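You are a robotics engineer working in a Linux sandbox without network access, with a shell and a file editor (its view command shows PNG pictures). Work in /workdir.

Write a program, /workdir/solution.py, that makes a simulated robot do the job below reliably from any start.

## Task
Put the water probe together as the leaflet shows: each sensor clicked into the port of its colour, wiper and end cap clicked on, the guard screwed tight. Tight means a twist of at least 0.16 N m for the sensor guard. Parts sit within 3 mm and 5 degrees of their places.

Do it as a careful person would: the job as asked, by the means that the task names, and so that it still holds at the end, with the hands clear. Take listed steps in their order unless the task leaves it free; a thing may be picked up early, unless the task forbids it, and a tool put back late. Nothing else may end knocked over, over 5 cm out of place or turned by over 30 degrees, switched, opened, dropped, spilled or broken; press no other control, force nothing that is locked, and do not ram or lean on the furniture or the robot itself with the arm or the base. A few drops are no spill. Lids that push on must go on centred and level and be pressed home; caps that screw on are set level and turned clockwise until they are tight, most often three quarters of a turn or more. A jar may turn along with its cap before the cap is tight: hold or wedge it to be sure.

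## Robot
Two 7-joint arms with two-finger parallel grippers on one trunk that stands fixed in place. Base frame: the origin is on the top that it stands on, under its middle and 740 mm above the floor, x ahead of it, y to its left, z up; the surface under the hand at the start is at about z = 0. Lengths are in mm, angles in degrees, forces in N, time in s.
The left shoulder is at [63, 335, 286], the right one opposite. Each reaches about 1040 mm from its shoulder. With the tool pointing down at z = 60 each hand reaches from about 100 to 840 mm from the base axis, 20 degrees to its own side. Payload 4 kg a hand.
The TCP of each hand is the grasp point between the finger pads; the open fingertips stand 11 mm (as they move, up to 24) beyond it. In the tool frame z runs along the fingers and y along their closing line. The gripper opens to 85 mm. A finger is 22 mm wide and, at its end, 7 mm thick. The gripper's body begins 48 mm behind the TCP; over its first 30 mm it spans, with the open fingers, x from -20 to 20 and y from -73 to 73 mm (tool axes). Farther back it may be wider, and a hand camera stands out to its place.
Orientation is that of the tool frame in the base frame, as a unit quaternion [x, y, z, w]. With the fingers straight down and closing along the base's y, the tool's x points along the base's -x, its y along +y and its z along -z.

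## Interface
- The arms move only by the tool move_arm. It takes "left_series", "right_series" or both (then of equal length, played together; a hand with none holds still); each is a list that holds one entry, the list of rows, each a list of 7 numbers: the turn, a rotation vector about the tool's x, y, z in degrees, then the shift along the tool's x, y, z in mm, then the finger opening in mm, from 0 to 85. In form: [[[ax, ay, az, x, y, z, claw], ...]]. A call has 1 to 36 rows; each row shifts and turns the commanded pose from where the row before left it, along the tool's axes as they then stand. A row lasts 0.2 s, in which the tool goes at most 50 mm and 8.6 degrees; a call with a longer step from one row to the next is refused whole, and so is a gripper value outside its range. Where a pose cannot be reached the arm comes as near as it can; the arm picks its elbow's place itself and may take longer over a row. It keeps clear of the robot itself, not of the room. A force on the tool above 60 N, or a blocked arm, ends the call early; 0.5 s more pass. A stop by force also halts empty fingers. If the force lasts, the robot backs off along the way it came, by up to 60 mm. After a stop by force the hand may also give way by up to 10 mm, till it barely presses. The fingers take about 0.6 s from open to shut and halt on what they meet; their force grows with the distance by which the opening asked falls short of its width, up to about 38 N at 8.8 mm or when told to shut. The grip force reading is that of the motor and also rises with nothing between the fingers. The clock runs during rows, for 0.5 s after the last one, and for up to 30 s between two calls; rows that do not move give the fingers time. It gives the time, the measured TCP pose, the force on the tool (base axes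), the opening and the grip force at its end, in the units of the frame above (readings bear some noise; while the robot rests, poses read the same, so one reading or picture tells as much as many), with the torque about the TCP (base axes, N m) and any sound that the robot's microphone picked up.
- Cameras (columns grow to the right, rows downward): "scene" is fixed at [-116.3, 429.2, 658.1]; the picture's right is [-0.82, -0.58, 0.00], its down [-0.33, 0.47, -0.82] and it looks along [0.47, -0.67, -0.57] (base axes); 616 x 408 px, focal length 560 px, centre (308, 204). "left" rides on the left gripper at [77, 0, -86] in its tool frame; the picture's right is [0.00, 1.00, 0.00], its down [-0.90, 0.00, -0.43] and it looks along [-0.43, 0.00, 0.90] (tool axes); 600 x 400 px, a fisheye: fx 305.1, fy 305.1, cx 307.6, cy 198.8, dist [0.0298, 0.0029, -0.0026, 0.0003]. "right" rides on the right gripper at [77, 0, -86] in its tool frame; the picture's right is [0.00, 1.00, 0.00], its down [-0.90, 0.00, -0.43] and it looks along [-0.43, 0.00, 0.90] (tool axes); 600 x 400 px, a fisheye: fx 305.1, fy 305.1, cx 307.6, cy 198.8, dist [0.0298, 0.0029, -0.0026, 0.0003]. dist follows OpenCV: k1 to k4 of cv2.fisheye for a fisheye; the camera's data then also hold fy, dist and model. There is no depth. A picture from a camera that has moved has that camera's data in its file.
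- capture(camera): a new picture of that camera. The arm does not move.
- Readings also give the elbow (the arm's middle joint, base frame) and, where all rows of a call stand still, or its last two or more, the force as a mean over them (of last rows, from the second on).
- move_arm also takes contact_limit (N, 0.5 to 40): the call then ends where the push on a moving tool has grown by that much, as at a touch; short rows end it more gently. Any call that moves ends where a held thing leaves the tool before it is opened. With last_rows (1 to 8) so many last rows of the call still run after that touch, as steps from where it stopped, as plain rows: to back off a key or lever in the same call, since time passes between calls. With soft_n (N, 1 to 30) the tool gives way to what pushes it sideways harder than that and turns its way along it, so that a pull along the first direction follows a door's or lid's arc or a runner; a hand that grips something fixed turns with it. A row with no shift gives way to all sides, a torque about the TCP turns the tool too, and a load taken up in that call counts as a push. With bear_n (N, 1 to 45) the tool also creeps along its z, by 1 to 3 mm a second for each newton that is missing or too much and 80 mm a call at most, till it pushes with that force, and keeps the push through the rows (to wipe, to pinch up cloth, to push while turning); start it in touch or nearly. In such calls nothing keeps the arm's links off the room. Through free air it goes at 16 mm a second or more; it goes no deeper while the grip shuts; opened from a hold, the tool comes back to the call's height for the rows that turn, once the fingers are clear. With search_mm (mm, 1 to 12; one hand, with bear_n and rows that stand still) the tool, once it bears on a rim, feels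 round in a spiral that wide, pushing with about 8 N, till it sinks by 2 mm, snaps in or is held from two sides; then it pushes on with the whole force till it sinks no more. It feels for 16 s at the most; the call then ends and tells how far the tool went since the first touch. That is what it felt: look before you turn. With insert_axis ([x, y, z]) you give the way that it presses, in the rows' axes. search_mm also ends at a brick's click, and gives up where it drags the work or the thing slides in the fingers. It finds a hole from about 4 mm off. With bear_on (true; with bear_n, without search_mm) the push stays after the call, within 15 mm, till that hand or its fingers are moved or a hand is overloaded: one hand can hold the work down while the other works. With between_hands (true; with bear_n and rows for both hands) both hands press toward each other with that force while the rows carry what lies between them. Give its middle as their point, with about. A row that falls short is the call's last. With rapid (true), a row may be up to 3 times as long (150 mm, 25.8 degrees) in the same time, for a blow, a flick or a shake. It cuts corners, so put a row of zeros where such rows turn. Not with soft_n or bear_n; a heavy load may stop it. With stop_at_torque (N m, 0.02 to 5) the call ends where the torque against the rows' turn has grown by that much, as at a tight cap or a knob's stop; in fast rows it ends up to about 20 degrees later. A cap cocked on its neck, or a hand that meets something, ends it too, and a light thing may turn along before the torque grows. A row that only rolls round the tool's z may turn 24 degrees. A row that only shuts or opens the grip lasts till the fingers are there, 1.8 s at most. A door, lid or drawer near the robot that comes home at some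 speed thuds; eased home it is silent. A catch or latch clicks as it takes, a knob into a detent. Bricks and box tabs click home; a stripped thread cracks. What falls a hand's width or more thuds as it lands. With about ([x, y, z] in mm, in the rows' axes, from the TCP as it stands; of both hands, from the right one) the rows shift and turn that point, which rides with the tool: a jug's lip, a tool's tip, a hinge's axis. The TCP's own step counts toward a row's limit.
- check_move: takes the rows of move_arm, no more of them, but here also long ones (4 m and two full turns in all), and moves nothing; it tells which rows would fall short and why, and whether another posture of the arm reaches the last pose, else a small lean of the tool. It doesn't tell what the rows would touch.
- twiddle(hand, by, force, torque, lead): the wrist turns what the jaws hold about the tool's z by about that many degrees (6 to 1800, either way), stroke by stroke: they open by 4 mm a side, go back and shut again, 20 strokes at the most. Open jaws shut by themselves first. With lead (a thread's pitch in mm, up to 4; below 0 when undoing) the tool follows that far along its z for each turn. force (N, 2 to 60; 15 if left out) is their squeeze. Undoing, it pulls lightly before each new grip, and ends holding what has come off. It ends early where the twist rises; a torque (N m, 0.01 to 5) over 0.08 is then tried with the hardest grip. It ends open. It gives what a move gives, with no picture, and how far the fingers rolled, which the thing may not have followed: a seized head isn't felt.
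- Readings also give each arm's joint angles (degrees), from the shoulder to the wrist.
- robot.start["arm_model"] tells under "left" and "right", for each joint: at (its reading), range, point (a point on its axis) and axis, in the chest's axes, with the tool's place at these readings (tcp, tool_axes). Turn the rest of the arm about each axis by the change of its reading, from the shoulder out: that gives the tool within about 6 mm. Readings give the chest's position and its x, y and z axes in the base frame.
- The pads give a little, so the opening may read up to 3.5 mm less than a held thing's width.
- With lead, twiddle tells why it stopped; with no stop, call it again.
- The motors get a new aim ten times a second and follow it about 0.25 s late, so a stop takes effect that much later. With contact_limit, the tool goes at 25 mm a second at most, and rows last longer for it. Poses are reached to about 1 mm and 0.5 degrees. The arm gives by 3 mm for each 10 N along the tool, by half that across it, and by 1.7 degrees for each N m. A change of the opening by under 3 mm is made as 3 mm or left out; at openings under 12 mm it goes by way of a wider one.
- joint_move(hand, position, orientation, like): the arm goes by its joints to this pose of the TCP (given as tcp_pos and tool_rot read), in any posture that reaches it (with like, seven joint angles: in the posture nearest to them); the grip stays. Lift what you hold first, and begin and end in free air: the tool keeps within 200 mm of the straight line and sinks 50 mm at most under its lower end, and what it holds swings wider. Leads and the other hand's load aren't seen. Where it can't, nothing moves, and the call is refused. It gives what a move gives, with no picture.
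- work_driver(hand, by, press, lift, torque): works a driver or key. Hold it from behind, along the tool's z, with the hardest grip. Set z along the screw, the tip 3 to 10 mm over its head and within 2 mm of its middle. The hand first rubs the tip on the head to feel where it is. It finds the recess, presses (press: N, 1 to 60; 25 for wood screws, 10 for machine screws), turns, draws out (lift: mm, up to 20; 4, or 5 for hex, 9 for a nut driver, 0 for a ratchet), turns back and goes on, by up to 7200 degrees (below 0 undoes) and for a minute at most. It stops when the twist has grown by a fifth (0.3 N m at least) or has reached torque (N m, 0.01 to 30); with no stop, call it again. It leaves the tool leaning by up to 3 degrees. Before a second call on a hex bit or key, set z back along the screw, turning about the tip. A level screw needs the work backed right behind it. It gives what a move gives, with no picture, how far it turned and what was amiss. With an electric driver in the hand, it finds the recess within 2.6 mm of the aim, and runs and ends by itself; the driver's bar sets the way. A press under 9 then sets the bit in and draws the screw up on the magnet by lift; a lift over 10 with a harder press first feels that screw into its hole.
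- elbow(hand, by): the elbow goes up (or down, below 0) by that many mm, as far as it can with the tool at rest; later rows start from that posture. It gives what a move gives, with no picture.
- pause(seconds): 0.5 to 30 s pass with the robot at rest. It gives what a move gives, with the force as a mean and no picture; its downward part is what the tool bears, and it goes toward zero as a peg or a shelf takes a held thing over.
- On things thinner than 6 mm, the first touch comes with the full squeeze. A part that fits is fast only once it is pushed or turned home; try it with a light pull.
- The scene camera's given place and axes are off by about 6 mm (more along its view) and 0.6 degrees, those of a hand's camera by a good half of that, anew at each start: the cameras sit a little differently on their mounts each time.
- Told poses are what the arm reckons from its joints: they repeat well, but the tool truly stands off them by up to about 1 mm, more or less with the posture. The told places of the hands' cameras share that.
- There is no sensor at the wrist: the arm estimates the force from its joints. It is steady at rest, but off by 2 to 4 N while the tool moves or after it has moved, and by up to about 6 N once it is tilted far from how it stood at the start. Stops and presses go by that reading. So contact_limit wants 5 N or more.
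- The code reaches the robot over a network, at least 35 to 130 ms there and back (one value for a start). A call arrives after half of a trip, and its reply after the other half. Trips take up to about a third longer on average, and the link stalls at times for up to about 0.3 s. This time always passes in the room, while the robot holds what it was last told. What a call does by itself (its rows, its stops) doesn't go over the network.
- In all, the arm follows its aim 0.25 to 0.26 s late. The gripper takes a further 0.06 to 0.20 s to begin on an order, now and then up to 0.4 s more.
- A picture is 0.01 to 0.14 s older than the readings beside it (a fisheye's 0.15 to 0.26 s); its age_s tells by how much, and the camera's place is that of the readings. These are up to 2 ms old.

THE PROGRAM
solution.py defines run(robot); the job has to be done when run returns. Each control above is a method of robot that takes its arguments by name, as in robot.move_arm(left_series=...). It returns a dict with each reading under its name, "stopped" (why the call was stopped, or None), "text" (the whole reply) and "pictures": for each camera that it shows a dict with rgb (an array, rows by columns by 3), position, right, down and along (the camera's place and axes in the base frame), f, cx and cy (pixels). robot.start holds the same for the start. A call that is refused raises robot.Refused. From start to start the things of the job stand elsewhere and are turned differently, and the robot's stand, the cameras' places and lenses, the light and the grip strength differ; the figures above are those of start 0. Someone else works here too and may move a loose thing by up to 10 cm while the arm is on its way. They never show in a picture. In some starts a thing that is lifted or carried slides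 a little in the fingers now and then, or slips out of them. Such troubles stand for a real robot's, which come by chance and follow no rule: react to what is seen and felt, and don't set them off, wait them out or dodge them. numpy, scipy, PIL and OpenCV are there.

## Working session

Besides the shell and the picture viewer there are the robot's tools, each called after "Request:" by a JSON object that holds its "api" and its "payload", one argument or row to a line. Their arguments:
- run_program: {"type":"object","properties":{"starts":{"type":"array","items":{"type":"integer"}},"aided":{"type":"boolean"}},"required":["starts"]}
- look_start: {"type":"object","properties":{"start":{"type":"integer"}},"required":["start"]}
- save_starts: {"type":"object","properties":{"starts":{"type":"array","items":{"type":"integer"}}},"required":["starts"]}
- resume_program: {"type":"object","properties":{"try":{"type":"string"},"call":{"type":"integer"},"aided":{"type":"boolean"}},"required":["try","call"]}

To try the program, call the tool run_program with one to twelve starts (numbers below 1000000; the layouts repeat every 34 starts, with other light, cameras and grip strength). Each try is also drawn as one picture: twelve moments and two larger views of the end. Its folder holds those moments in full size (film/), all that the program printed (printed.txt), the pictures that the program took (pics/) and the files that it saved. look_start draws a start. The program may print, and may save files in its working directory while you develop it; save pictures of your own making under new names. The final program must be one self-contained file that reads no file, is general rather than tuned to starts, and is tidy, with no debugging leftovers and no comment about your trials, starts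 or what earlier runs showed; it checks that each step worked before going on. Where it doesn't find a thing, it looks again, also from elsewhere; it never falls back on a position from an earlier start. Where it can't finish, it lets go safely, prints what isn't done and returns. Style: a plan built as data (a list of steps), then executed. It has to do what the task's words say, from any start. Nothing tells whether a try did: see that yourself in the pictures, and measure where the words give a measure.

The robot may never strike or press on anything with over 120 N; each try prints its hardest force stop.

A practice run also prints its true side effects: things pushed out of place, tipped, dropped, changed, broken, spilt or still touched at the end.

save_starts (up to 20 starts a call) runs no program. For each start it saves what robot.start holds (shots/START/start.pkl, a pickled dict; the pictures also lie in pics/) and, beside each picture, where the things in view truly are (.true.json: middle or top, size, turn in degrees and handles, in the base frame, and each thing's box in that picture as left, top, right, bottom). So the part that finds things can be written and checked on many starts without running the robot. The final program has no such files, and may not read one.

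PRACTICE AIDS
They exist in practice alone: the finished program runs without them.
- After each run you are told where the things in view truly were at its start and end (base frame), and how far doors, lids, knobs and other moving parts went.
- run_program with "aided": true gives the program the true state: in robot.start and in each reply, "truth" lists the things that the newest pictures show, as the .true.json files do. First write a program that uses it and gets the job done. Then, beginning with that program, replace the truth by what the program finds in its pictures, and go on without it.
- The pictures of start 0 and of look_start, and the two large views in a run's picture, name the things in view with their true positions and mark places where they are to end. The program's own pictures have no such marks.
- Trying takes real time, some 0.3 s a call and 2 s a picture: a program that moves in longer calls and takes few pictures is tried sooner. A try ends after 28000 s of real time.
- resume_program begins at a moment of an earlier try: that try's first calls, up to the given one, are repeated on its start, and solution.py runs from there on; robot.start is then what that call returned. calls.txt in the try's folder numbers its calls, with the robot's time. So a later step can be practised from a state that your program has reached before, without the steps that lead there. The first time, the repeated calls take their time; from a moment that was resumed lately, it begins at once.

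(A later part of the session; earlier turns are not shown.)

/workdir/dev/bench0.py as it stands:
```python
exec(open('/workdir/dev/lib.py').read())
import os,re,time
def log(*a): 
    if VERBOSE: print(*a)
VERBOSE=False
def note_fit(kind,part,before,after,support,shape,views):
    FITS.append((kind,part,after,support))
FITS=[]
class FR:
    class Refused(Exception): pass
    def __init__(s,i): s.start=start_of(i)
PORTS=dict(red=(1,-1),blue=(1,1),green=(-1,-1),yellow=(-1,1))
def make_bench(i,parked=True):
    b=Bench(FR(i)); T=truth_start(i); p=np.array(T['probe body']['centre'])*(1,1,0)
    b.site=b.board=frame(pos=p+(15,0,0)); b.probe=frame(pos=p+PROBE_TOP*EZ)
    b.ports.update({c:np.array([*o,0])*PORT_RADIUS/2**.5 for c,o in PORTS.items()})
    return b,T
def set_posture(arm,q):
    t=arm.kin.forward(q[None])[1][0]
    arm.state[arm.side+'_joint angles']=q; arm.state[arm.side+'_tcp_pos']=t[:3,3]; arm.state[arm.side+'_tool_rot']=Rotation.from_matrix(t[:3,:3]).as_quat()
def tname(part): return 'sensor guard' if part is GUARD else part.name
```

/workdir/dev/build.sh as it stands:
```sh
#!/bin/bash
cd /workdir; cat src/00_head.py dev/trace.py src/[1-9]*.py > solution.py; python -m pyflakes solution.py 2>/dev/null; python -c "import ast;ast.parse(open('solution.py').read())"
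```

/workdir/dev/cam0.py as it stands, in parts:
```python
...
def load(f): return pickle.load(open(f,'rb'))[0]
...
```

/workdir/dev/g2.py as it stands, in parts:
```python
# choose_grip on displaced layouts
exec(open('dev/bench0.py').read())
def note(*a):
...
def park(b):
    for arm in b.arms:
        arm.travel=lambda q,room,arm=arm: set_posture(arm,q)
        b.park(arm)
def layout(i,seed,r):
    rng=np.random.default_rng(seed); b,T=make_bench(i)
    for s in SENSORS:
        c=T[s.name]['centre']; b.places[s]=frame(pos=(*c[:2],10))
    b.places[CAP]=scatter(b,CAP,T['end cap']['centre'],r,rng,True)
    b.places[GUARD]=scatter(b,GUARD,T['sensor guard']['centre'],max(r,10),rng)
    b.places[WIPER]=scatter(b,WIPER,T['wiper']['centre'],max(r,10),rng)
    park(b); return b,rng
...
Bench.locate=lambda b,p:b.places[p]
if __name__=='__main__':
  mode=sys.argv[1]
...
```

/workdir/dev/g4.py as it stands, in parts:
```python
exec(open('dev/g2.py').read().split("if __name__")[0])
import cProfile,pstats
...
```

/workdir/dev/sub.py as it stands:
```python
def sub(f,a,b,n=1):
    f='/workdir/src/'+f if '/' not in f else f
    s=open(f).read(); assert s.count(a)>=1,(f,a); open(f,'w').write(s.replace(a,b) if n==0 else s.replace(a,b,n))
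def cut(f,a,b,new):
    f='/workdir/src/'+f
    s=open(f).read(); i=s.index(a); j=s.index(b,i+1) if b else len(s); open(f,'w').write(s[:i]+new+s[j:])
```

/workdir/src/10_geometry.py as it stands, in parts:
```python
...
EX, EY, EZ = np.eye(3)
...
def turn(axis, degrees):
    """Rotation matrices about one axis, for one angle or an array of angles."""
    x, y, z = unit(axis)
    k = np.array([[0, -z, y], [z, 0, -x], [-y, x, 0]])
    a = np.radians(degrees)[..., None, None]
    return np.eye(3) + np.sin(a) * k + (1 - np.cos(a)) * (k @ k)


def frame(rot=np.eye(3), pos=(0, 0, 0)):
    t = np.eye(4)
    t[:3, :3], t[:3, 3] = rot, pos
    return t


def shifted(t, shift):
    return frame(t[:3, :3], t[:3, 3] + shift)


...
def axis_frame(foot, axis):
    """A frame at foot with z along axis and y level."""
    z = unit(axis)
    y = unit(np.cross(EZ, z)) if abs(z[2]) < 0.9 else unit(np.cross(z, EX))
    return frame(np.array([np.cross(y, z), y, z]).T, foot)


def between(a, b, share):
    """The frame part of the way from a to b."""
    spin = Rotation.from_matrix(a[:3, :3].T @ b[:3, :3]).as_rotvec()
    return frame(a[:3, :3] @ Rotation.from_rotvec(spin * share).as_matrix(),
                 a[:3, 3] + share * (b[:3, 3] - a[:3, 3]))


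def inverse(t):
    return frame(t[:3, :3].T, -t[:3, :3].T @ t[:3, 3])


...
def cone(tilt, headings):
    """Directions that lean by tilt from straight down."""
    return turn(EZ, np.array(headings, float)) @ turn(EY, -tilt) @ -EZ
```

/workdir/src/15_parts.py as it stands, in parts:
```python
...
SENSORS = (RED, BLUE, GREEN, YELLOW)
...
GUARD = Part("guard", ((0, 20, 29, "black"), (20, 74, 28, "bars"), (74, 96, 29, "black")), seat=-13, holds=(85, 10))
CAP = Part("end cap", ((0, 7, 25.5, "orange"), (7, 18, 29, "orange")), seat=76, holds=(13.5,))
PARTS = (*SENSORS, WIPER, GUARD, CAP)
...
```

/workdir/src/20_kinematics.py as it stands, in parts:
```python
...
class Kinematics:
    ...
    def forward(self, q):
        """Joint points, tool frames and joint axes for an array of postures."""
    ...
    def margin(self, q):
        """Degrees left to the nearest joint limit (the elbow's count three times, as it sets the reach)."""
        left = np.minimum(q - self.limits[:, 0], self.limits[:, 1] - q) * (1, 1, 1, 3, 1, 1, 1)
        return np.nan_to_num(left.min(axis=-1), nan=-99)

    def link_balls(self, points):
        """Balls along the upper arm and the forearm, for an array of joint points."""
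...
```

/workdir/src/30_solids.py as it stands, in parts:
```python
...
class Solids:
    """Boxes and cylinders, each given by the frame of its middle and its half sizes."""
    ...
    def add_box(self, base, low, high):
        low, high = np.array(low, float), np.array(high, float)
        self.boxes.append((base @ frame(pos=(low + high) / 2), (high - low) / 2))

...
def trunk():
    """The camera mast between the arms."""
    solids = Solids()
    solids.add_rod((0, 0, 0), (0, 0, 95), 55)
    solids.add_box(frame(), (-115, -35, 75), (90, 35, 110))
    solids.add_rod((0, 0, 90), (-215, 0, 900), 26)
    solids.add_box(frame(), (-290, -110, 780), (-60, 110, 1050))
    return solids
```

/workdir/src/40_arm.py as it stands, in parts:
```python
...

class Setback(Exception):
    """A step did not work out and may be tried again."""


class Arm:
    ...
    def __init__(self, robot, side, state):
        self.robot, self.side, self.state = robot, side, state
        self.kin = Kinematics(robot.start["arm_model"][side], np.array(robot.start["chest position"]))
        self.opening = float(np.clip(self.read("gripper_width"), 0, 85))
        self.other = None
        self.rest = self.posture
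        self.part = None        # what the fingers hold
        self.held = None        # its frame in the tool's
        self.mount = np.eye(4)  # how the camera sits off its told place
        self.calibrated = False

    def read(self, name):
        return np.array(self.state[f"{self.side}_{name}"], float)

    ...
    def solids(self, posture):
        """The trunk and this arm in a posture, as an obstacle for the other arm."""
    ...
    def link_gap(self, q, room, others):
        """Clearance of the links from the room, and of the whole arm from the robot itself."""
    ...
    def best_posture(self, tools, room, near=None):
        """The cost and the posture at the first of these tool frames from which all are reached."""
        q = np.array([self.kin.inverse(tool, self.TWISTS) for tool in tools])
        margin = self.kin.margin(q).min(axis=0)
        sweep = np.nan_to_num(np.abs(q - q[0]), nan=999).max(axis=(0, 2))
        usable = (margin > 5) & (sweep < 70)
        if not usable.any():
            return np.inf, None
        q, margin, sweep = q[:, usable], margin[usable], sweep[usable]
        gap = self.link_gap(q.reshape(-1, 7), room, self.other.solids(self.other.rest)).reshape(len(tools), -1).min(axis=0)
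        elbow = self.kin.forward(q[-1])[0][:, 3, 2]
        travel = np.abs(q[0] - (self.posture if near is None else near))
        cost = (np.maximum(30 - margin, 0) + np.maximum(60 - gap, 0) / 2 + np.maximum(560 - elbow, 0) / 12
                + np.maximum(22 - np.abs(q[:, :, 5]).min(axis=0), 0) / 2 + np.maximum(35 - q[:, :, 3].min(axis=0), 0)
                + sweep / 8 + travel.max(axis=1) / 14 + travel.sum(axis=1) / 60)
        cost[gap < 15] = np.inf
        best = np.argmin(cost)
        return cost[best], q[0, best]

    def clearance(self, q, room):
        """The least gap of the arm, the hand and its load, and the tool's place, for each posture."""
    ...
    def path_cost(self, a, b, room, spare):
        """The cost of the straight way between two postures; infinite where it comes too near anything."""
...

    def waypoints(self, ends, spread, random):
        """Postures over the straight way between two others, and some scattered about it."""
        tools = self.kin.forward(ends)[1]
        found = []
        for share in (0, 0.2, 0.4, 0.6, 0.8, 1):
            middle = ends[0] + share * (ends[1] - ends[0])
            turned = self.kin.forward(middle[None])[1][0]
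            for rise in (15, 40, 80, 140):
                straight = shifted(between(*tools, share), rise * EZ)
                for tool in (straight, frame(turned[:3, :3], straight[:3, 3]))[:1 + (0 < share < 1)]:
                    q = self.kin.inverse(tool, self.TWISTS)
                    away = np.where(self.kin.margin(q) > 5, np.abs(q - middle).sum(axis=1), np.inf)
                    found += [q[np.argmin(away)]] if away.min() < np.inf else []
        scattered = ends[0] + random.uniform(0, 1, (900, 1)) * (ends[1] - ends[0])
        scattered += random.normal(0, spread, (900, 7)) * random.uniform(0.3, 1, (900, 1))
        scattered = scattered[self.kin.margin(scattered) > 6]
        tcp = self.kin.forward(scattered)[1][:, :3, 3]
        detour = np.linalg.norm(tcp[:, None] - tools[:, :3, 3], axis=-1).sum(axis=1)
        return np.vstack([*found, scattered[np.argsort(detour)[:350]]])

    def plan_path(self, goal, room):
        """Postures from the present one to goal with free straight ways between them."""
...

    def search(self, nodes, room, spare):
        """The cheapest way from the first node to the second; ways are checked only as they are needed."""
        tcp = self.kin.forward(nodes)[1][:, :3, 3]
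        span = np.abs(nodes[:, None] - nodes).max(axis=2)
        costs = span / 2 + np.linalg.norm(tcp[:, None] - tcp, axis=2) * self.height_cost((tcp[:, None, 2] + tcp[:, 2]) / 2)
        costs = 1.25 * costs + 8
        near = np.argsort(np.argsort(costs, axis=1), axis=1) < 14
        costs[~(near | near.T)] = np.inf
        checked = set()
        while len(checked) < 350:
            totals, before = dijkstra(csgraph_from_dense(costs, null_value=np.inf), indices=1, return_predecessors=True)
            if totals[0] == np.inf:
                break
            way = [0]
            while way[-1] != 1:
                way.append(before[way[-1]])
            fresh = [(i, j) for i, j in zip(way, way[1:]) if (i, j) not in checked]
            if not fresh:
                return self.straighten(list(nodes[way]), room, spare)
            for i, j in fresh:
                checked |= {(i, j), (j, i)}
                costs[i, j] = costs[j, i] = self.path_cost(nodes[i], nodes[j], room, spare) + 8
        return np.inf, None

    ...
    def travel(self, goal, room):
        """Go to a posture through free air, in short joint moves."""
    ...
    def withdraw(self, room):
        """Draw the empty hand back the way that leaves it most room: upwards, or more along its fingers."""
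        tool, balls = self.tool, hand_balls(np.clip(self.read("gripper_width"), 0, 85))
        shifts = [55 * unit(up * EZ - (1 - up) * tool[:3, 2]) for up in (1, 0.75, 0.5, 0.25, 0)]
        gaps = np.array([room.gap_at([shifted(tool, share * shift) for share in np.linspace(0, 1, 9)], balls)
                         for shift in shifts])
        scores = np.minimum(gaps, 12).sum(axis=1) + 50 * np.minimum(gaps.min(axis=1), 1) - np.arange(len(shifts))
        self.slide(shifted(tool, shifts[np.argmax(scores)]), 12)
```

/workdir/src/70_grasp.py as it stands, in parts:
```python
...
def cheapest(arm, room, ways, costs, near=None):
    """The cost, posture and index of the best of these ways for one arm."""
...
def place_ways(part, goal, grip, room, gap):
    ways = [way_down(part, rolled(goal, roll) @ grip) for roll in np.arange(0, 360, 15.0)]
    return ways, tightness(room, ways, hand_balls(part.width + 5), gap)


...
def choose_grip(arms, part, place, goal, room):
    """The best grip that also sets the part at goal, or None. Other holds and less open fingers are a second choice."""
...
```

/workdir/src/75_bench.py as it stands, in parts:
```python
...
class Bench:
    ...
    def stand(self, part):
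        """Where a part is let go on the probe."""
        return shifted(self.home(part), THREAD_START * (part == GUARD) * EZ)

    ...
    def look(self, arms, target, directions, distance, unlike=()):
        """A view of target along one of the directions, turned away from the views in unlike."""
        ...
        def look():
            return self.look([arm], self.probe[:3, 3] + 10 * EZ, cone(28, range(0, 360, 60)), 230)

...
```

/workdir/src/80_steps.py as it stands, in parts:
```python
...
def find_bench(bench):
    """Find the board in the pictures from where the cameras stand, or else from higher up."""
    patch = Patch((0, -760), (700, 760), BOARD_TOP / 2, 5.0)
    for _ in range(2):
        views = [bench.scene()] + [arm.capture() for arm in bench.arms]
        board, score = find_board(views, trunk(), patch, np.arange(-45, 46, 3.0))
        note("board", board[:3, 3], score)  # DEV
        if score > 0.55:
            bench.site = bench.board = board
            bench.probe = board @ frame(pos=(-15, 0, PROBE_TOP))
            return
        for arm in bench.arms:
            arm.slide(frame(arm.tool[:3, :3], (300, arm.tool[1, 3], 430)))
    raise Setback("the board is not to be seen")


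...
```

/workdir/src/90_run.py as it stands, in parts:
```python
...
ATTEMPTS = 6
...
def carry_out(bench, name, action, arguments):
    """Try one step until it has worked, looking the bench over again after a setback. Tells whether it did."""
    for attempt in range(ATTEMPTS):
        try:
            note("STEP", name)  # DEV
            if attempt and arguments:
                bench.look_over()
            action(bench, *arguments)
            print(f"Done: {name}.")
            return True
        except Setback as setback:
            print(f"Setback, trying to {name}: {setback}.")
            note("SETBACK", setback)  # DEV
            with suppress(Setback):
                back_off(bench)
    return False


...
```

```bash
cd /workdir; grep -B9 -A2 "SETBACK" runs/031_start12/log.txt | cut -c1-190; echo; grep -B6 "SETBACK" runs/031_start25/log.txt | cut -c1-190; echo;  grep -B9 -A1 "SETBACK" runs/031_start32/log.txt | cut -c1-190
```

```text
  view 60 (call 262)
>> fit80 held guard s=0.77 c[ 272.5 -168.5  209.3] tilt 0.7 head 85.3 foot moved [-0.3  0.   0.6] err [-0.5 -0.5  0.3] T1/147 v[60]
  #263 501s l move_ {'contact_limit': 6} p[ 264.3 -168.   170.5] z[0.98, -0.11, -0.18] F[-2.9  2.6 -0.5] w58.0 g44.3 q[ 97  57  -8 100  84  88  22]   
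  #264 508s l move_ {'contact_limit': 6} p[ 263.7 -167.7  100. ] z[0.98, -0.11, -0.17] F[-3.9  2.3 -0.2] w58.0 g44.6 q[98 67 -7 97 85 87 16]  stopped in row 32 (left hand): the force on the 
  #265 509s l move_ {'contact_limit': 6} p[ 263.6 -167.8  100.2] z[0.98, -0.11, -0.18] F[-3.9  2.6  0.7] w58.0 g44.2 q[98 67 -7 97 85 87 16]  stopped in row 3 (left hand): the force on the t
>> lowered (0, 0) 5.81 foot off [-0.9  0.3] TRUE [272.0, -168.0, 130.0] tilt 1 yaw 147.0 [cpu 93]
  #266 511s l move_  p[ 263.6 -167.8  100.1] z[0.98, -0.11, -0.18] F[-3.9  2.5 -0.2] w82.3 g0.1 q[98 67 -7 97 85 87 16]   
  #267 512s l move_  p[ 263.5 -167.4  154.5] z[0.98, -0.11, -0.18] F[-1.2  1.5 -0.6] w82.3 g0.1 q[ 97  60  -7 100  84  88  21]   
  #268 514s l move_  p[ 263.5 -167.4  154.2] z[0.98, -0.11, -0.18] F[-1.2  1.5 -0.7] w85.1 g0.2 q[ 97  60  -7 100  84  88  21]   
>> SETBACK the left arm finds no free way [cpu 95]
  #269 516s l move_  p[ 263.5 -167.4  154.3] z[0.98, -0.11, -0.18] F[-1.2  1.5 -0.7] w85.1 g0.0 q[ 97  60  -7 100  84  88  21]   
  #270 517s l move_  p[ 264.  -167.9  209.5] z[0.98, -0.11, -0.18] F[-1.5  3.  -1.7] w85.1 g0.1 q[ 97  53  -8 101  84  89  26]   

  #231 405s r move_ {'contact_limit': 6} p[ 221.5 -262.    58.7] z[-0.34, 0.24, -0.91] F[-1.   1.9 -0.1] w82.4 g0.1 q[-32  38 -42 138  16  31  49]   
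  view 56 (call 232)
>> fit73 rest guard s=0.50 c[ 223.7 -223.8   34.5] tilt 96.8 head -110.9 foot moved [ 0.6 -0.2  0.1] err [-0.3 -0.8 -0.5] T98/-90 v[56]
  #233 407s r move_ {'contact_limit': 6} p[ 215.3 -256.3   38.5] z[-0.35, 0.25, -0.9] F[-0.8  0.   0.5] w82.4 g0.1 q[-29  42 -38 140  18  26  47]   
  #234 409s r move_  p[ 215.6 -256.5   38.7] z[-0.34, 0.25, -0.91] F[-1.1 -0.8  0.1] w57.6 g39.7 q[-29  42 -38 140  18  26  47]   
  #235 410s r move_  p[ 215.7 -256.2   84.6] z[-0.34, 0.25, -0.91] F[ 0.6  1.5 -1.7] w57.6 g39.7 q[-36  34 -47 138  12  36  50]   
>> SETBACK the right arm finds no free way [cpu 80]
--
  #273 477s r move_ {'contact_limit': 6} p[ 218.4 -264.3   57.8] z[-0.33, 0.25, -0.91] F[ 0.4  2.5 -1.2] w82.4 g0.0 q[-34  39 -42 140  17  30  47]   
  view 68 (call 274)
>> fit96 rest guard s=0.47 c[ 221.3 -222.4   34.2] tilt 96.9 head -112.2 foot moved [-0.5 -0.6  0.1] err [-1.7 -0.4 -0.8] T98/-90 v[68]
  #275 479s r move_ {'contact_limit': 6} p[ 210.8 -257.7   38.3] z[-0.34, 0.26, -0.91] F[-0.4  1.8 -0.7] w82.4 g0.1 q[-30  42 -38 141  19  24  46]   
  #276 481s r move_  p[ 211.3 -257.9   38.5] z[-0.34, 0.26, -0.91] F[-1.   2.3 -1.1] w58.0 g39.3 q[-30  42 -38 141  19  24  46]   
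  #277 482s r move_  p[ 210.6 -257.8   83.4] z[-0.34, 0.26, -0.91] F[-0.9  0.4 -2.7] w58.0 g39.0 q[-37  34 -48 140  12  35  49]   
>> SETBACK the right arm finds no free way [cpu 93]

>> fit94 probe  s=0.46 c[ 271.1 -170.4   83.3] tilt 0.0 head -0.3 foot moved [ 0.1 -0.6  0. ] err [-0.9 -0.4 -0.2] T0/-89 v[71]
  #312 675s r move_  p[ 262.6 -155.   225.7] z[0.09, -0.16, -0.98] F[-1.4 -1.4  0.2] w82.4 g0.1 q[-15  24 -87 119  33  71  33]   
  #313 677s r joint  p[ 295.5 -200.8  197.3] z[0.05, -0.1, -0.99] F[-0.4 -0.1  1. ] w82.4 g0.0 q[-30  24 -85 124  34  62  55] dq 1  
  #314 680s r joint  p[ 342.  -282.2   89.2] z[0.0, 0.0, -1.0] F[-0.6 -0.6  1.6] w82.4 g0.0 q[-36  37 -64 132  52  43 104] dq 0  
  view 72 (call 315)
>> fit95 rest end cap s=0.71 c[ 341.  -280.8   17. ] tilt 0.0 head 17.4 foot moved [-1.1  1.5 -0. ] err [-2.   0.2 -0. ] T0/23 v[72]
  #316 682s r move_ {'contact_limit': 6} p[ 340.7 -280.1   56.6] z[-0.0, -0.0, -1.0] F[-1.8 -1.2 -0.7] w82.4 g0.0 q[-30  40 -56 134  60  38  97]   
  view 73 (call 317)
>> fit96 rest end cap s=0.00 c[ 341.  -280.8   17. ] tilt 0.0 head 0.0 foot moved [0. 0. 0.] err [92.  25.2 -0. ] T0/20 v[73]
>> SETBACK the end cap is no longer where it was [cpu 96]
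  #318 683s r move_  p[ 340.6 -280.3   56.7] z[-0.0, -0.0, -1.0] F[-1.9 -1.1 -1. ] w85.3 g0.1 q[-30  40 -56 134  60  38  97]   
```

```bash
cd /workdir; awk '/STEP click on the end cap/{f=1} f' runs/031_start27/log.txt | grep -v "view " | grep -E "grip|#|SETB|end cap s=0.[4-9]|SLID|lowered" | cut -c1-185 | awk 'NR<24 || (NR>44 && NR<62)'
```

```text
  #311 677s l joint  p[351.3  63.3 120.5] z[0.15, -0.15, -0.98] F[4.3 0.2 1.2] w85.3 g0.1 q[ 23  23 -24 123  22  25  88] dq 0  
  #313 678s l joint  p[321.8 128.  138.2] z[0.11, -0.01, -0.99] F[ 0.5 -0.9  0.3] w85.3 g0.2 q[ 29  16 -14 127  14  34  82] dq 0  
  #314 681s l joint  p[310.3 181.6 109.3] z[-0.03, 0.02, -1.0] F[ 0.8 -2.5  1. ] w85.3 g0.0 q[ 30  19   0 129   0  34  49] dq 4  
  #315 684s l joint  p[322.1 151.1 108.2] z[0.05, -0.08, -1.0] F[ 2.5 -2.1  0.2] w85.3 g0.1 q[ 72  24  52 133 -41  35  -1] dq 3  
  #316 686s l joint  p[331.8  53.3 120.3] z[0.06, -0.21, -0.98] F[ 2.8 -0.6  1.1] w85.3 g0.1 q[ 79  27  53 126 -52  39 -19] dq 3  
>> fit97 rest end cap s=0.57 c[353.9  36.1  17. ] tilt 0.0 head -151.1 foot moved [ 1.2 -3.3 -0. ] err [-0.1  0.1 -0. ] T0/85 v[71, 72]
>> grip cost 85.26 [cpu 93]
>> grip left 13.5 82 lean 12.0 0.21 [-7.  -0.  15.2] [cpu 93]
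  #318 690s l joint  p[312.2  72.3 172.8] z[-0.09, -0.32, -0.94] F[2.8 0.  0.6] w85.3 g0.1 q[ 73  20  56 124 -46  54 -29] dq 1  
  #319 692s l joint  p[288.4  30.4 225.5] z[-0.19, 0.0, -0.98] F[ 0.2 -1.2  0.8] w85.3 g0.0 q[ 79  23  46 101 -23  73 -26] dq 2  
  #321 693s l move_  p[288.1  30.4 225.8] z[-0.18, 0.0, -0.98] F[ 1.7 -1.4  2.2] w82.4 g0.1 q[ 79  23  46 101 -23  73 -26]   
  #322 697s l joint  p[328.2  36.5 221.7] z[-0.2, 0.07, -0.98] F[-0.2 -0.7  0. ] w82.4 g0.0 q[ 81  34  61  94 -30  83 -86] dq 2  
  #323 701s l joint  p[359.5  30.5 231.7] z[-0.16, 0.13, -0.98] F[ 1.7 -0.2  0. ] w82.4 g0.0 q[  85   46   78   87  -38   94 -146] dq 2  
  #324 703s l joint  p[359.9  31.2  91.3] z[-0.16, 0.13, -0.98] F[ 0.6 -1.6 -0.3] w82.4 g0.1 q[  80   53   63   97  -44   74 -144] dq 1  
>> fit99 rest end cap s=0.68 c[353.1  35.   17. ] tilt 0.0 head 123.7 foot moved [-0.8 -1.1  0. ] err [-0.9 -1.   0. ] T0/85 v[74]
  #326 705s l move_ {'contact_limit': 6} p[353.   34.7  58.6] z[-0.16, 0.13, -0.98] F[ 0.6 -1.4  1.2] w82.4 g0.1 q[  79   55   60  100  -47   69 -142]   
>> fit100 rest end cap s=0.62 c[353.  35.  17.] tilt 0.0 head 48.1 foot moved [-0.1  0.   0. ] err [-1. -1.  0.] T0/85 v[75]
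  #328 707s l move_ {'contact_limit': 6} p[350.7  37.1  39.2] z[-0.16, 0.14, -0.98] F[ 0.4 -0.3  0. ] w82.4 g0.0 q[  79   57   59  101  -48   67 -141]   
  #329 709s l move_  p[350.8  37.   39.3] z[-0.16, 0.14, -0.98] F[0.  0.2 0.5] w56.9 g37.0 q[  79   57   59  101  -48   67 -141]   
  #330 710s l move_  p[350.3  37.7  84.2] z[-0.16, 0.14, -0.98] F[ 0.2 -1.6 -0.9] w56.9 g0.1 q[  80   52   62  100  -44   72 -144]   
  #331 711s l joint  p[350.4  37.7  84.1] z[-0.16, 0.14, -0.98] F[ 0.3 -1.3 -0.8] w0.0 g29.7 q[  80   52   62  100  -44   72 -144] dq 6 stopped (left hand): the held thing left the tool
>> SETBACK the left arm was stopped: stopped (left hand): the held thing left the tool; the commanded pose is now the measured one [cpu 95]
  #332 713s l move_  p[350.2  37.2 139.6] z[-0.16, 0.14, -0.98] F[ 0.3 -0.7 -1. ] w0.0 g29.9 q[  82   47   65   97  -39   77 -147]   
  #358 758s r move_  p[248.8  53.7 222.9] z[0.22, -0.15, -0.96] F[ 2.1 -0.1  0.1] w82.4 g0.1 q[ 39  35 -56  93  41  80 103]   
  #359 760s r joint  p[342.1  27.3 186.5] z[0.03, -0.09, -1.0] F[ 1.4  0.8 -0.3] w82.4 g0.0 q[ 27  37 -45  91  30  70  93] dq 0  
  #360 762s r joint  p[361.5  30.   91.1] z[-0.17, 0.13, -0.98] F[1.  0.4 1.3] w82.4 g0.0 q[ 22  42 -33  98  13  46  84] dq 1  
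>> fit105 rest end cap s=0.71 c[352.   36.5  17. ] tilt 0.0 head 124.1 foot moved [-1.3 -0.4 -0. ] err [-1.  -0.5 -0. ] T0/84 v[84]
  #362 764s r move_ {'contact_limit': 6} p[354.5  34.3  58.2] z[-0.15, 0.14, -0.98] F[1.4 0.2 1.4] w82.4 g0.0 q[ 24  45 -31 100  15  41  82]   
>> fit106 rest end cap s=0.69 c[352.8  36.9  17. ] tilt 0.0 head 50.6 foot moved [0.8 0.3 0. ] err [-0.2 -0.1  0. ] T0/84 v[85]
  #364 766s r move_ {'contact_limit': 6} p[351.5  37.3  36.5] z[-0.16, 0.13, -0.98] F[ 1.9 -0.9  0.6] w82.4 g0.0 q[ 25  48 -30 100  16  39  81]   
  #365 768s r move_  p[352.5  37.8  37.2] z[-0.16, 0.13, -0.98] F[2.2 1.3 1.7] w56.9 g37.1 q[ 25  48 -30 100  16  39  81]   
  #366 770s r move_  p[352.5  37.7  82.3] z[-0.16, 0.13, -0.98] F[0.2 0.3 0.9] w54.0 g1.8 q[ 23  43 -32  98  14  45  82]   
  #367 770s r joint  p[352.5  37.6  82.2] z[-0.16, 0.13, -0.98] F[0.3 0.3 1. ] w0.0 g25.9 q[ 23  43 -32  98  14  45  82] dq 15 stopped (right hand): the held thing left the tool; the co
>> SETBACK the right arm was stopped: stopped (right hand): the held thing left the tool; the commanded pose is now the measured one [cpu 101]
  #368 772s r move_  p[352.3  37.1 138. ] z[-0.16, 0.13, -0.98] F[1.5 1.4 1. ] w0.0 g26.5 q[ 22  38 -35  95  11  53  83]   
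  #369 774s r move_  p[352.3  37.2 137.7] z[-0.16, 0.13, -0.98] F[1.4 1.3 0.8] w85.3 g0.1 q[ 22  38 -35  95  11  53  83]   
  #370 776s r joint  p[373.9  81.9 199.4] z[-0.03, 0.21, -0.98] F[ 1.3 -0.6  1.4] w85.3 g0.0 q[ 23  34 -39  90  16  54  85] dq 0  
  #371 778s r joint  p[290.  246.3 187.1] z[-0.15, 0.5, -0.85] F[0.  0.5 0.5] w85.3 g0.0 q[ 37  40 -33  88  -3  35  64] dq 2  
  #373 780s r joint  p[290.6 117.4 204.4] z[-0.15, 0.26, -0.95] F[0.5 1.1 2.5] w85.3 g0.1 q[ 32  31 -32  93   1  51  61] dq 0  
  #375 783s r joint  p[290.7 -86.9 208.7] z[-0.15, 0.01, -0.99] F[2.4 0.3 0.8] w85.3 g0.0 q[ 16  18 -31 109   3  62  71] dq 1  
```

```bash
cd /workdir; grep ">> grip" runs/031_start27/log.txt | tail -8 | cut -c1-100; grep -h -B2 "held thing left" runs/02[89]*/log.txt | grep "#" | cut -c1-130; grep -h -A3 ">> grip [lr]" runs/031*/log.txt | grep " 13.5 " | cut -c1-100
cat > dev/p1.py <<'E'
exec(open('dev/g2.py').read().split("if __name__")[0])
def case25():
    b,T=make_bench(25); park(b); L,R=b.arms
    b.fitted=list(PARTS[:5]); b.places[CAP]=frame(pos=(368,48,8))
    set_posture(R,np.array([-36,34,-47,138,12,36,50.])); R.state['right_gripper_width']=57.6
    a=turn(EZ,-110.9)@turn(EY,6.8)@EX
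    R.part=replace(GUARD,holds=(85,)); R.held=inverse(R.tool)@axis_frame(np.array([223.7,-223.8,34.5+45])-48*a,a)
    room=b.room(); c,q,_=cheapest(R,room,*place_ways(R.part,b.stand(GUARD),inverse(R.held),room,-1.0))
    return R,q,room
def case12():
    b,T=make_bench(12); park(b); L,R=b.arms
    b.fitted=list(PARTS[:5]); b.places[CAP]=frame(pos=(359,-207,8)); b.places[GUARD]=b.stand(GUARD)
    set_posture(L,np.array([97,60,-7,100,84,88,21.]))
    return L,np.array([42,36,-23,78,-2,68,-32.]),b.room()
for case in (case25,case12):
    arm,q,room=case(); t=time.process_time()
    print(arm.posture,q,arm.clearance(np.array([arm.posture,q]),room)[0])
    try: print(np.array(arm.plan_path(q,room)))
    except Setback as e: print(e)
    print(time.process_time()-t)
E
OMP_NUM_THREADS=1 python dev/p1.py
```

```text
>> grip cost 85.26 [cpu 93]
>> grip left 13.5 82 lean 12.0 0.21 [-7.  -0.  15.2] [cpu 93]
>> grip cost 66.21 [cpu 100]
>> grip right 13.5 82 lean 12.0 0.21 [-4.   0.  15.2] [cpu 100]
>> grip cost 41.24 [cpu 105]
>> grip right 13.5 82 lean 0.0 -0.0 [ 4.  -0.  15.2] [cpu 105]
>> grip cost 28.45 [cpu 110]
>> grip right 13.5 82 lean 0.0 -0.0 [ 0.  -0.  13.2] [cpu 110]
  #90 179s r move_  p[212.6 183.4 119.6] z[-0.0, -0.0, -1.0] F[-3.  -1.9  1.5] w12.4 g36.7 q[ 80  41  12  83 -10  57  24]   
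  #91 180s r joint  p[227.1 155.6 178.7] z[0.01, -0.01, -1.0] F[-2.8  0.1 -0.1] w12.4 g36.9 q[ 81  34  17  84 -10  63  27] dq 1  
  #92 182s r joint  p[273.5  78.  207.6] z[0.01, 0.0, -1.0] F[-1.3 -2.   1.6] w0.0 g29.5 q[ 77  26  21  93 -10  62  36] dq 5 stopp
  #194 363s r move_  p[164.8  60.4  30.4] z[-0.06, 0.22, -0.97] F[ 1.6 -0.8 -1.3] w21.8 g38.5 q[ -81  -44 -132  125  -78   41   39
  #195 365s r move_  p[164.2  60.1  75.5] z[-0.06, 0.21, -0.98] F[ 1.1 -0.5 -3. ] w21.8 g38.3 q[ -76  -39 -126  123  -67   44   29
  #196 367s r joint  p[244.6  -5.5 125.4] z[0.07, 0.29, -0.96] F[ 1.8 -0.8 -2.1] w0.0 g31.2 q[ -78  -32 -109  130  -67   45   26] 
>> grip right 13.5 82 lean 0.0 -0.0 [ 0.  -0.  15.2] [cpu 104]
>> grip right 13.5 82 lean 0.0 0.0 [-0.   0.  13.2] [cpu 87]
>> grip right 13.5 66 lean 0.0 0.0 [-4.  -0.  15.2] [cpu 110]
>> grip left 13.5 82 lean 12.0 0.21 [-7.  -0.  15.2] [cpu 93]
>> grip right 13.5 82 lean 12.0 0.21 [-4.   0.  15.2] [cpu 100]
>> grip right 13.5 82 lean 0.0 -0.0 [ 4.  -0.  15.2] [cpu 105]
>> grip right 13.5 82 lean 0.0 -0.0 [ 0.  -0.  13.2] [cpu 110]
>> grip right 13.5 82 lean 12.0 0.21 [-4.  -0.  15.2] [cpu 105]
>> grip right 13.5 82 lean 0.0 -0.0 [ 0.   0.  13.2] [cpu 95]
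>> grip left 13.5 82 lean 0.0 -0.0 [ 0.  -0.  13.2] [cpu 101]
[-36.  34. -47. 138.  12.  36.  50.] [ -45.3  -82.1 -104.    94.1   13.5   66.7   74.1] [44.8 17.8]
the right arm finds no free way
1.399095456
[ 97.  60.  -7. 100.  84.  88.  21.] [ 42.  36. -23.  78.  -2.  68. -32.] [ 5.  42.7]
[[ 96.4  50.   -8.  101.5  82.9  89.4  29.4]
 [ 92.8  30.5   8.6  94.9  57.8  50.2  10.2]
 [ 55.7  44.3 -24.   56.9  17.   94.4 -21.2]
 [ 42.   36.  -23.   78.   -2.   68.  -32. ]]
0.30674412500000026
```

```bash
cd /workdir; cat > dev/p2.py <<'E'
# collect planning problems: pick and hover for wiper/guard/cap in displaced layouts
exec(open('dev/g2.py').read().split("if __name__")[0])
def near_ik(arm,tool,q0):
    q=arm.kin.inverse(tool,np.arange(-174,175,2.)); d=np.where(arm.kin.margin(q)>0,np.abs(q-q0).sum(1),np.inf); return q[np.argmin(d)]
P=[]
def prob(tag,arm,goal,room):
    P.append((tag,seed%34,arm.side,arm.posture,arm.other.posture,float(arm.read('gripper_width')),arm.part and (arm.part.name,arm.part.hold),arm.held,goal,(room.boxes,room.cylinders,room.colours)))
    set_posture(arm,goal)
for seed in range(int(sys.argv[1]),int(sys.argv[2])):
    b,rng=layout(seed%34,seed,100 if seed>=34 else 5)
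    for s in SENSORS: del b.places[s]; b.fitted.append(s)
    for part in PARTS[4:]:
        g=choose_grip(b.arms,part,b.places[part],b.stand(part),b.room(part))
        if g:
            arm=g.arm; b.park(arm.other); arm.capture=lambda:None; arm.opening=85; arm.state[arm.side+'_gripper_width']=85
            b.look([arm], b.probe[:3, 3] + 10 * EZ, cone(28, range(0, 360, 60)), 230)
            arm.state[arm.side+'_gripper_width']=g.opening
            q=arm.best_posture([g.way[0],g.way[-1]],b.room(part))[1]
            prob(f'{seed} {part.name} pick',arm,q,b.room())
            pl=b.places.pop(part); arm.part=g.part; arm.held=inverse(g.way[-1])@pl; arm.state[arm.side+'_gripper_width']=g.part.width
            set_posture(arm,near_ik(arm,shifted(g.way[-1],45*EZ),q))
            room=b.room(); c,q,i=cheapest(arm,room,*(W:=place_ways(arm.part,b.stand(part),inverse(arm.held),room,-1.0)))
            if q is not None:
                prob(f'{seed} {part.name} carry',arm,q,room)
            else: print(seed,part.name,'no hover')
            arm.part=None; arm.state[arm.side+'_gripper_width']=85; b.park(arm)
        else: del b.places[part]
        b.fitted.append(part)
    pickle.dump(P,open(f'/tmp/probs{sys.argv[1]}.pkl','wb'))
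E
cat > dev/p3.py <<'E'
exec(open('dev/bench0.py').read())
B={}
out=[]
for f in sorted(glob.glob('/tmp/probs*.pkl'))[int(sys.argv[1])::2]:
  for tag,i,side,q0,qo,w,part,held,goal,room in pickle.load(open(f,'rb')):
    b=B.get(i) or B.setdefault(i,make_bench(i)[0]); arm=b.arms[side=='right']; set_posture(arm,q0); set_posture(arm.other,qo)
    arm.state[side+'_gripper_width']=w; arm.part=part and replace([p for p in PARTS if p.name==part[0]][0],holds=(part[1],)); arm.held=held
    room=Solids(*room); t=time.process_time()
    try:
        path=np.array([q0]+arm.plan_path(goal,room)); span=np.abs(np.diff(path,axis=0)).max(1).sum()
        Q=np.vstack([np.linspace(a,c,10) for a,c in zip(path,path[1:])]); z=arm.kin.forward(Q)[1][:,2,3].max()
        out.append((span,z,time.process_time()-t))
        if part and (span>330 or z>420): print(tag,side,'span %.0f z %.0f'%(span,z),q0.round(),goal.round())
    except Setback as e: print('FAIL',tag,side,q0.round(),goal.round(),arm.clearance(np.array([q0,goal]),room)[0],'%.1fs'%(time.process_time()-t))
print(len(out),np.mean(out,0),np.max(out,0))
E
export OMP_NUM_THREADS=1; (timeout 560 python dev/p2.py 0 34 > /tmp/a.txt 2>&1 &  timeout 560 python dev/p2.py 34 80 > /tmp/b.txt 2>&1; wait); cat /tmp/a.txt /tmp/b.txt | tail
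```

```text
(no output)
```

```bash
cd /workdir; export OMP_NUM_THREADS=1; (python dev/p3.py 0 > /tmp/a.txt 2>&1 &  python dev/p3.py 1 > /tmp/b.txt 2>&1; wait); cat /tmp/a.txt /tmp/b.txt | cut -c1-170
```

```text
FAIL 7 wiper carry right [67. 58.  0. 57. 12. 76. 45.] [133.  74.  48. 100.  54.  67.  34.] [14.5 18. ] 1.3s
24 guard carry left span 336 z 297 [  74.   47.  -16.   87. -128.  -38.   33.] [ 97.  55.  -8. 100.  83.  89.  24.]
191 [ 93.2 236.2   0.2] [335.9 307.6   0.9]
256 [ 91.3 236.4   0.2] [242.8 325.6   1.2]
```

```bash
cd /workdir; python - <<'E'
exec(open('dev/sub.py').read())
f='40_arm.py'
cut(f,"    def waypoints","    def search",'''    def waypoints(self, ends, spread, thinning, random):
        """Postures over the straight way between two others, behind its ends, and scattered about it."""
        first, last = tools = self.kin.forward(ends)[1]
        wishes = [(shifted(tool, -back * tool[:3, 2]), end) for tool, end in zip(tools, ends) for back in (25, 60)]
        for share in (0, 0.2, 0.4, 0.6, 0.8, 1):
            middle = ends[0] + share * (ends[1] - ends[0])
            turned = self.kin.forward(middle[None])[1][0]
            for rise in (15, 40, 80, 140):
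                straight = shifted(between(first, last, share), rise * EZ)
                wishes += [(straight, middle)] + [(frame(turned[:3, :3], straight[:3, 3]), middle)] * (0 < share < 1)
        found = []
        for tool, like in wishes:
            q = self.kin.inverse(tool, self.TWISTS)
            away = np.where(self.kin.margin(q) > 5, np.abs(q - like).sum(axis=1), np.inf)
            found += [q[np.argmin(away)]] if away.min() < np.inf else []
        count = 900 * thinning
        scattered = ends[0] + random.uniform(-0.1, 1.1, (count, 1)).clip(0, 1) * (ends[1] - ends[0])
        scattered += random.normal(0, spread, (count, 7)) * random.uniform(0.2, 1, (count, 1))
        scattered = scattered[self.kin.margin(scattered) > 6]
        tcp = self.kin.forward(scattered)[1][:, :3, 3]
        detour = np.linalg.norm(tcp[:, None] - tools[:, :3, 3], axis=-1).sum(axis=1)
        return np.vstack([*found, scattered[np.argsort(detour)[:350 * thinning ** 2:thinning]]])

    def plan_path(self, goal, room):
        """Postures from the present one to goal with free straight ways between them."""
        ends = np.array([self.posture, goal])
        end_gaps = self.clearance(ends, room)[0]

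        def spare(q):
            return np.minimum((end_gaps - 2 + np.abs(q[:, None] - ends).max(axis=2) * 0.6).min(axis=1), 24)

        direct = self.path_cost(*ends, room, spare)
        if direct < 150:
            return [goal]
        random = np.random.default_rng(0)
        for spread, thinning in ((20, 1), (45, 1), (75, 1), (45, 2), (75, 2), (110, 2), (45, 3), (75, 3), (110, 3)):
            nodes = self.waypoints(ends, spread, thinning, random)
            nodes = np.vstack([ends, nodes[self.clearance(nodes, room)[0] > spare(nodes) + 4]])
            cost, path = self.search(nodes, room, spare)
            if min(cost, direct) < np.inf:
                return path if cost < direct else [goal]
        raise Setback(f"the {self.side} arm finds no free way")

''')
sub(f,"np.minimum(gaps, 12).sum(axis=1)","np.minimum(gaps, 30).sum(axis=1)")
E
export OMP_NUM_THREADS=1; python dev/p1.py; (python dev/p3.py 0 > /tmp/a.txt 2>&1 &  python dev/p3.py 1 > /tmp/b.txt 2>&1; wait); cat /tmp/a.txt /tmp/b.txt | cut -c1-170
```

```text
[-36.  34. -47. 138.  12.  36.  50.] [ -45.3  -82.1 -104.    94.1   13.5   66.7   74.1] [44.8 17.8]
the right arm finds no free way
6.750810185
[ 97.  60.  -7. 100.  84.  88.  21.] [ 42.  36. -23.  78.  -2.  68. -32.] [ 5.  42.7]
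[[ 93.9  50.4 -12.6  96.4  80.9  89.2  26.2]
 [ 81.3  39.2 -17.   90.3  53.8  77.8   7.8]
 [ 49.6  35.4 -25.2  83.8   9.7  75.2 -33.4]
 [ 42.   36.  -23.   78.   -2.   68.  -32. ]]
0.24743858099999994
FAIL 7 wiper carry right [67. 58.  0. 57. 12. 76. 45.] [133.  74.  48. 100.  54.  67.  34.] [14.5 18. ] 5.3s
191 [ 93.2 235.    0.2] [253.  307.6   1. ]
256 [ 90.8 235.5   0.2] [247.1 310.8   1.1]
```

```bash
cd /workdir; python - <<'E'
exec(open('dev/sub.py').read())
f='40_arm.py'
cut(f,"    def plan_path","    def search",'''    def plan_path(self, goal, room):
        """Postures from the present one to goal with free straight ways between them.
        The search grows wider, and in the end makes do with a narrower gap."""
        ends = np.array([self.posture, goal])
        end_gaps = self.clearance(ends, room)[0]
        random = np.random.default_rng(0)
        for gap, spread, thinning in SEARCHES:
            def spare(q):
                return np.minimum((end_gaps - 2 + np.abs(q[:, None] - ends).max(axis=2) * gap / 40).min(axis=1), gap)

            direct = self.path_cost(*ends, room, spare)
            if direct < 150:
                return [goal]
            nodes = self.waypoints(ends, spread, thinning, random)
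            nodes = np.vstack([ends, nodes[self.clearance(nodes, room)[0] > spare(nodes) + gap / 6]])
            cost, path = self.search(nodes, room, spare)
            if min(cost, direct) < np.inf:
                return path if cost < direct else [goal]
        self.handicap += 40
        raise Setback(f"the {self.side} arm finds no free way")

''')
sub(f,'''class Setback(Exception):''','''SEARCHES = ((24, 20, 1), (24, 45, 1), (24, 75, 1), (24, 60, 2), (12, 20, 1), (12, 45, 1), (12, 75, 2), (12, 110, 3))


class Setback(Exception):''')
sub(f,'''        self.calibrated = False

''','''        self.calibrated = False
        self.handicap = 0       # an added cost, after it found no way in the present step

''')
sub(f,"+ sweep / 8 + travel.max(axis=1) / 14 + travel.sum(axis=1) / 60)","+ sweep / 8 + travel.max(axis=1) / 14 + travel.sum(axis=1) / 60 + self.handicap)\n        if self.part or near is not None:\n            cost += np.maximum(travel[:, 1] - 60, 0)")
sub('90_run.py','''    for attempt in range(ATTEMPTS):
''','''    for arm in bench.arms:
        arm.handicap = 0
    for attempt in range(ATTEMPTS):
''')
E
export OMP_NUM_THREADS=1; python dev/p1.py; (python dev/p3.py 0 > /tmp/a.txt 2>&1 &  python dev/p3.py 1 > /tmp/b.txt 2>&1; wait); cat /tmp/a.txt /tmp/b.txt | cut -c1-170
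```

```text
[-36.  34. -47. 138.  12.  36.  50.] [136.9  78.8  72.   97.2  17.5  67.9  69.3] [44.8 17.8]
the right arm finds no free way
6.1499600050000005
[ 97.  60.  -7. 100.  84.  88.  21.] [ 42.  36. -23.  78.  -2.  68. -32.] [ 5.  42.7]
[[ 93.9  50.4 -12.6  96.4  80.9  89.2  26.2]
 [ 81.3  39.2 -17.   90.3  53.8  77.8   7.8]
 [ 49.6  35.4 -25.2  83.8   9.7  75.2 -33.4]
 [ 42.   36.  -23.   78.   -2.   68.  -32. ]]
0.25150298299999996
FAIL 7 wiper carry right [67. 58.  0. 57. 12. 76. 45.] [133.  74.  48. 100.  54.  67.  34.] [14.5 18. ] 5.2s
191 [ 93.2 235.    0.2] [253.  307.6   1.1]
256 [ 90.8 235.5   0.2] [247.1 310.8   1.2]
```

```bash
cd /workdir; cat > /tmp/q.py <<'E'
exec(open('dev/bench0.py').read())
for tag,i,side,q0,qo,w,part,held,goal,room in pickle.load(open('/tmp/probs0.pkl','rb')):
  if tag=='7 wiper carry':
    b=make_bench(i)[0]; arm=b.arms[1]; set_posture(arm,q0); set_posture(arm.other,qo); room=Solids(*room)
    Q=np.linspace(q0,goal,9); P,Tl,_=arm.kin.forward(Q); c,r=arm.kin.link_balls(P)
    for k in range(9): print(Q[k].round(),'elbow',P[k,3].round(),'wrist',P[k,5].round(),'tcp',Tl[k,:3,3].round(),'room',room.gap(c[k:k+1],r).round(),'trunk',trunk().gap(c[k:k+1],r).round(),'other',arm.other.solids(qo).gap(c[k:k+1],r).round(), arm.link_gap(Q[k:k+1],room,arm.other.solids(qo)).round())
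E
python /tmp/q.py
```

```text
[67. 58.  0. 57. 12. 76. 45.] elbow [204.  -5. 512.] wrist [310. 261. 381.] tcp [346. 186.  83.] room [141.] trunk [188.] other [145.] [135.]
[75. 60.  6. 62. 17. 75. 43.] elbow [158.  20. 498.] wrist [248. 272. 333.] tcp [331. 159.  57.] room [179.] trunk [153.] other [76.] [76.]
[84. 62. 12. 68. 22. 74. 42.] elbow [107.  38. 484.] wrist [188. 271. 289.] tcp [323. 135.  46.] room [156.] trunk [108.] other [21.] [21.]
[92. 64. 18. 73. 28. 73. 41.] elbow [ 54.  48. 470.] wrist [134. 260. 253.] tcp [320. 117.  51.] room [151.] trunk [61.] other [-18.] [-18.]
[100.  66.  24.  78.  33.  71.  39.] elbow [ -1.  50. 456.] wrist [ 86. 242. 223.] tcp [318. 107.  69.] room [161.] trunk [12.] other [-28.] [-28.]
[108.  68.  30.  84.  38.  70.  38.] elbow [-57.  43. 442.] wrist [ 44. 218. 201.] tcp [313. 105.  99.] room [149.] trunk [-37.] other [-37.] [-37.]
[117.  70.  36.  89.  43.  69.  37.] elbow [-112.   28.  427.] wrist [  7. 191. 186.] tcp [302. 110. 138.] room [134.] trunk [-61.] other [-61.] [-61.]
[125.  72.  42.  95.  49.  68.  35.] elbow [-164.    3.  412.] wrist [-24. 161. 179.] tcp [283. 120. 183.] room [127.] trunk [-18.] other [-18.] [-18.]
[133.  74.  48. 100.  54.  67.  34.] elbow [-212.  -29.  397.] wrist [-51. 130. 178.] tcp [253. 130. 232.] room [126.] trunk [18.] other [18.] [18.]
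```

```bash
cd /workdir; python - <<'E'
exec(open('dev/sub.py').read())
sub('30_solids.py','''    """The camera mast between the arms."""''','''    """The camera mast between the arms, with a wall behind it so that no arm wraps round it."""''')
sub('30_solids.py','''    solids.add_box(frame(), (-290''','''    solids.add_box(frame(turn(EY, -15), (0, 0, 90)), (-700, -10, 0), (0, 10, 900))
    solids.add_box(frame(), (-290''')
sub('40_arm.py','''
        if self.part or near is not None:
            cost += np.maximum(travel[:, 1] - 60, 0)''','')
E
export OMP_NUM_THREADS=1; python dev/p1.py 2>&1 | tail -12 | cut -c1-150; dev/build.sh
```

```text
[-36.  34. -47. 138.  12.  36.  50.] [-19.6  59.8 -40.  142.9 -96.5  56.7  16.4] [44.8 17.7]
[[-19.6  59.8 -40.  142.9 -96.5  56.7  16.4]]
0.4502839430000001
[ 97.  60.  -7. 100.  84.  88.  21.] [ 42.  36. -23.  78.  -2.  68. -32.] [ 5.  42.7]
[[ 93.9  50.4 -12.6  96.4  80.9  89.2  26.2]
 [ 81.3  39.2 -17.   90.3  53.8  77.8   7.8]
 [ 49.6  35.4 -25.2  83.8   9.7  75.2 -33.4]
 [ 42.   36.  -23.   78.   -2.   68.  -32. ]]
0.2971861279999999
```

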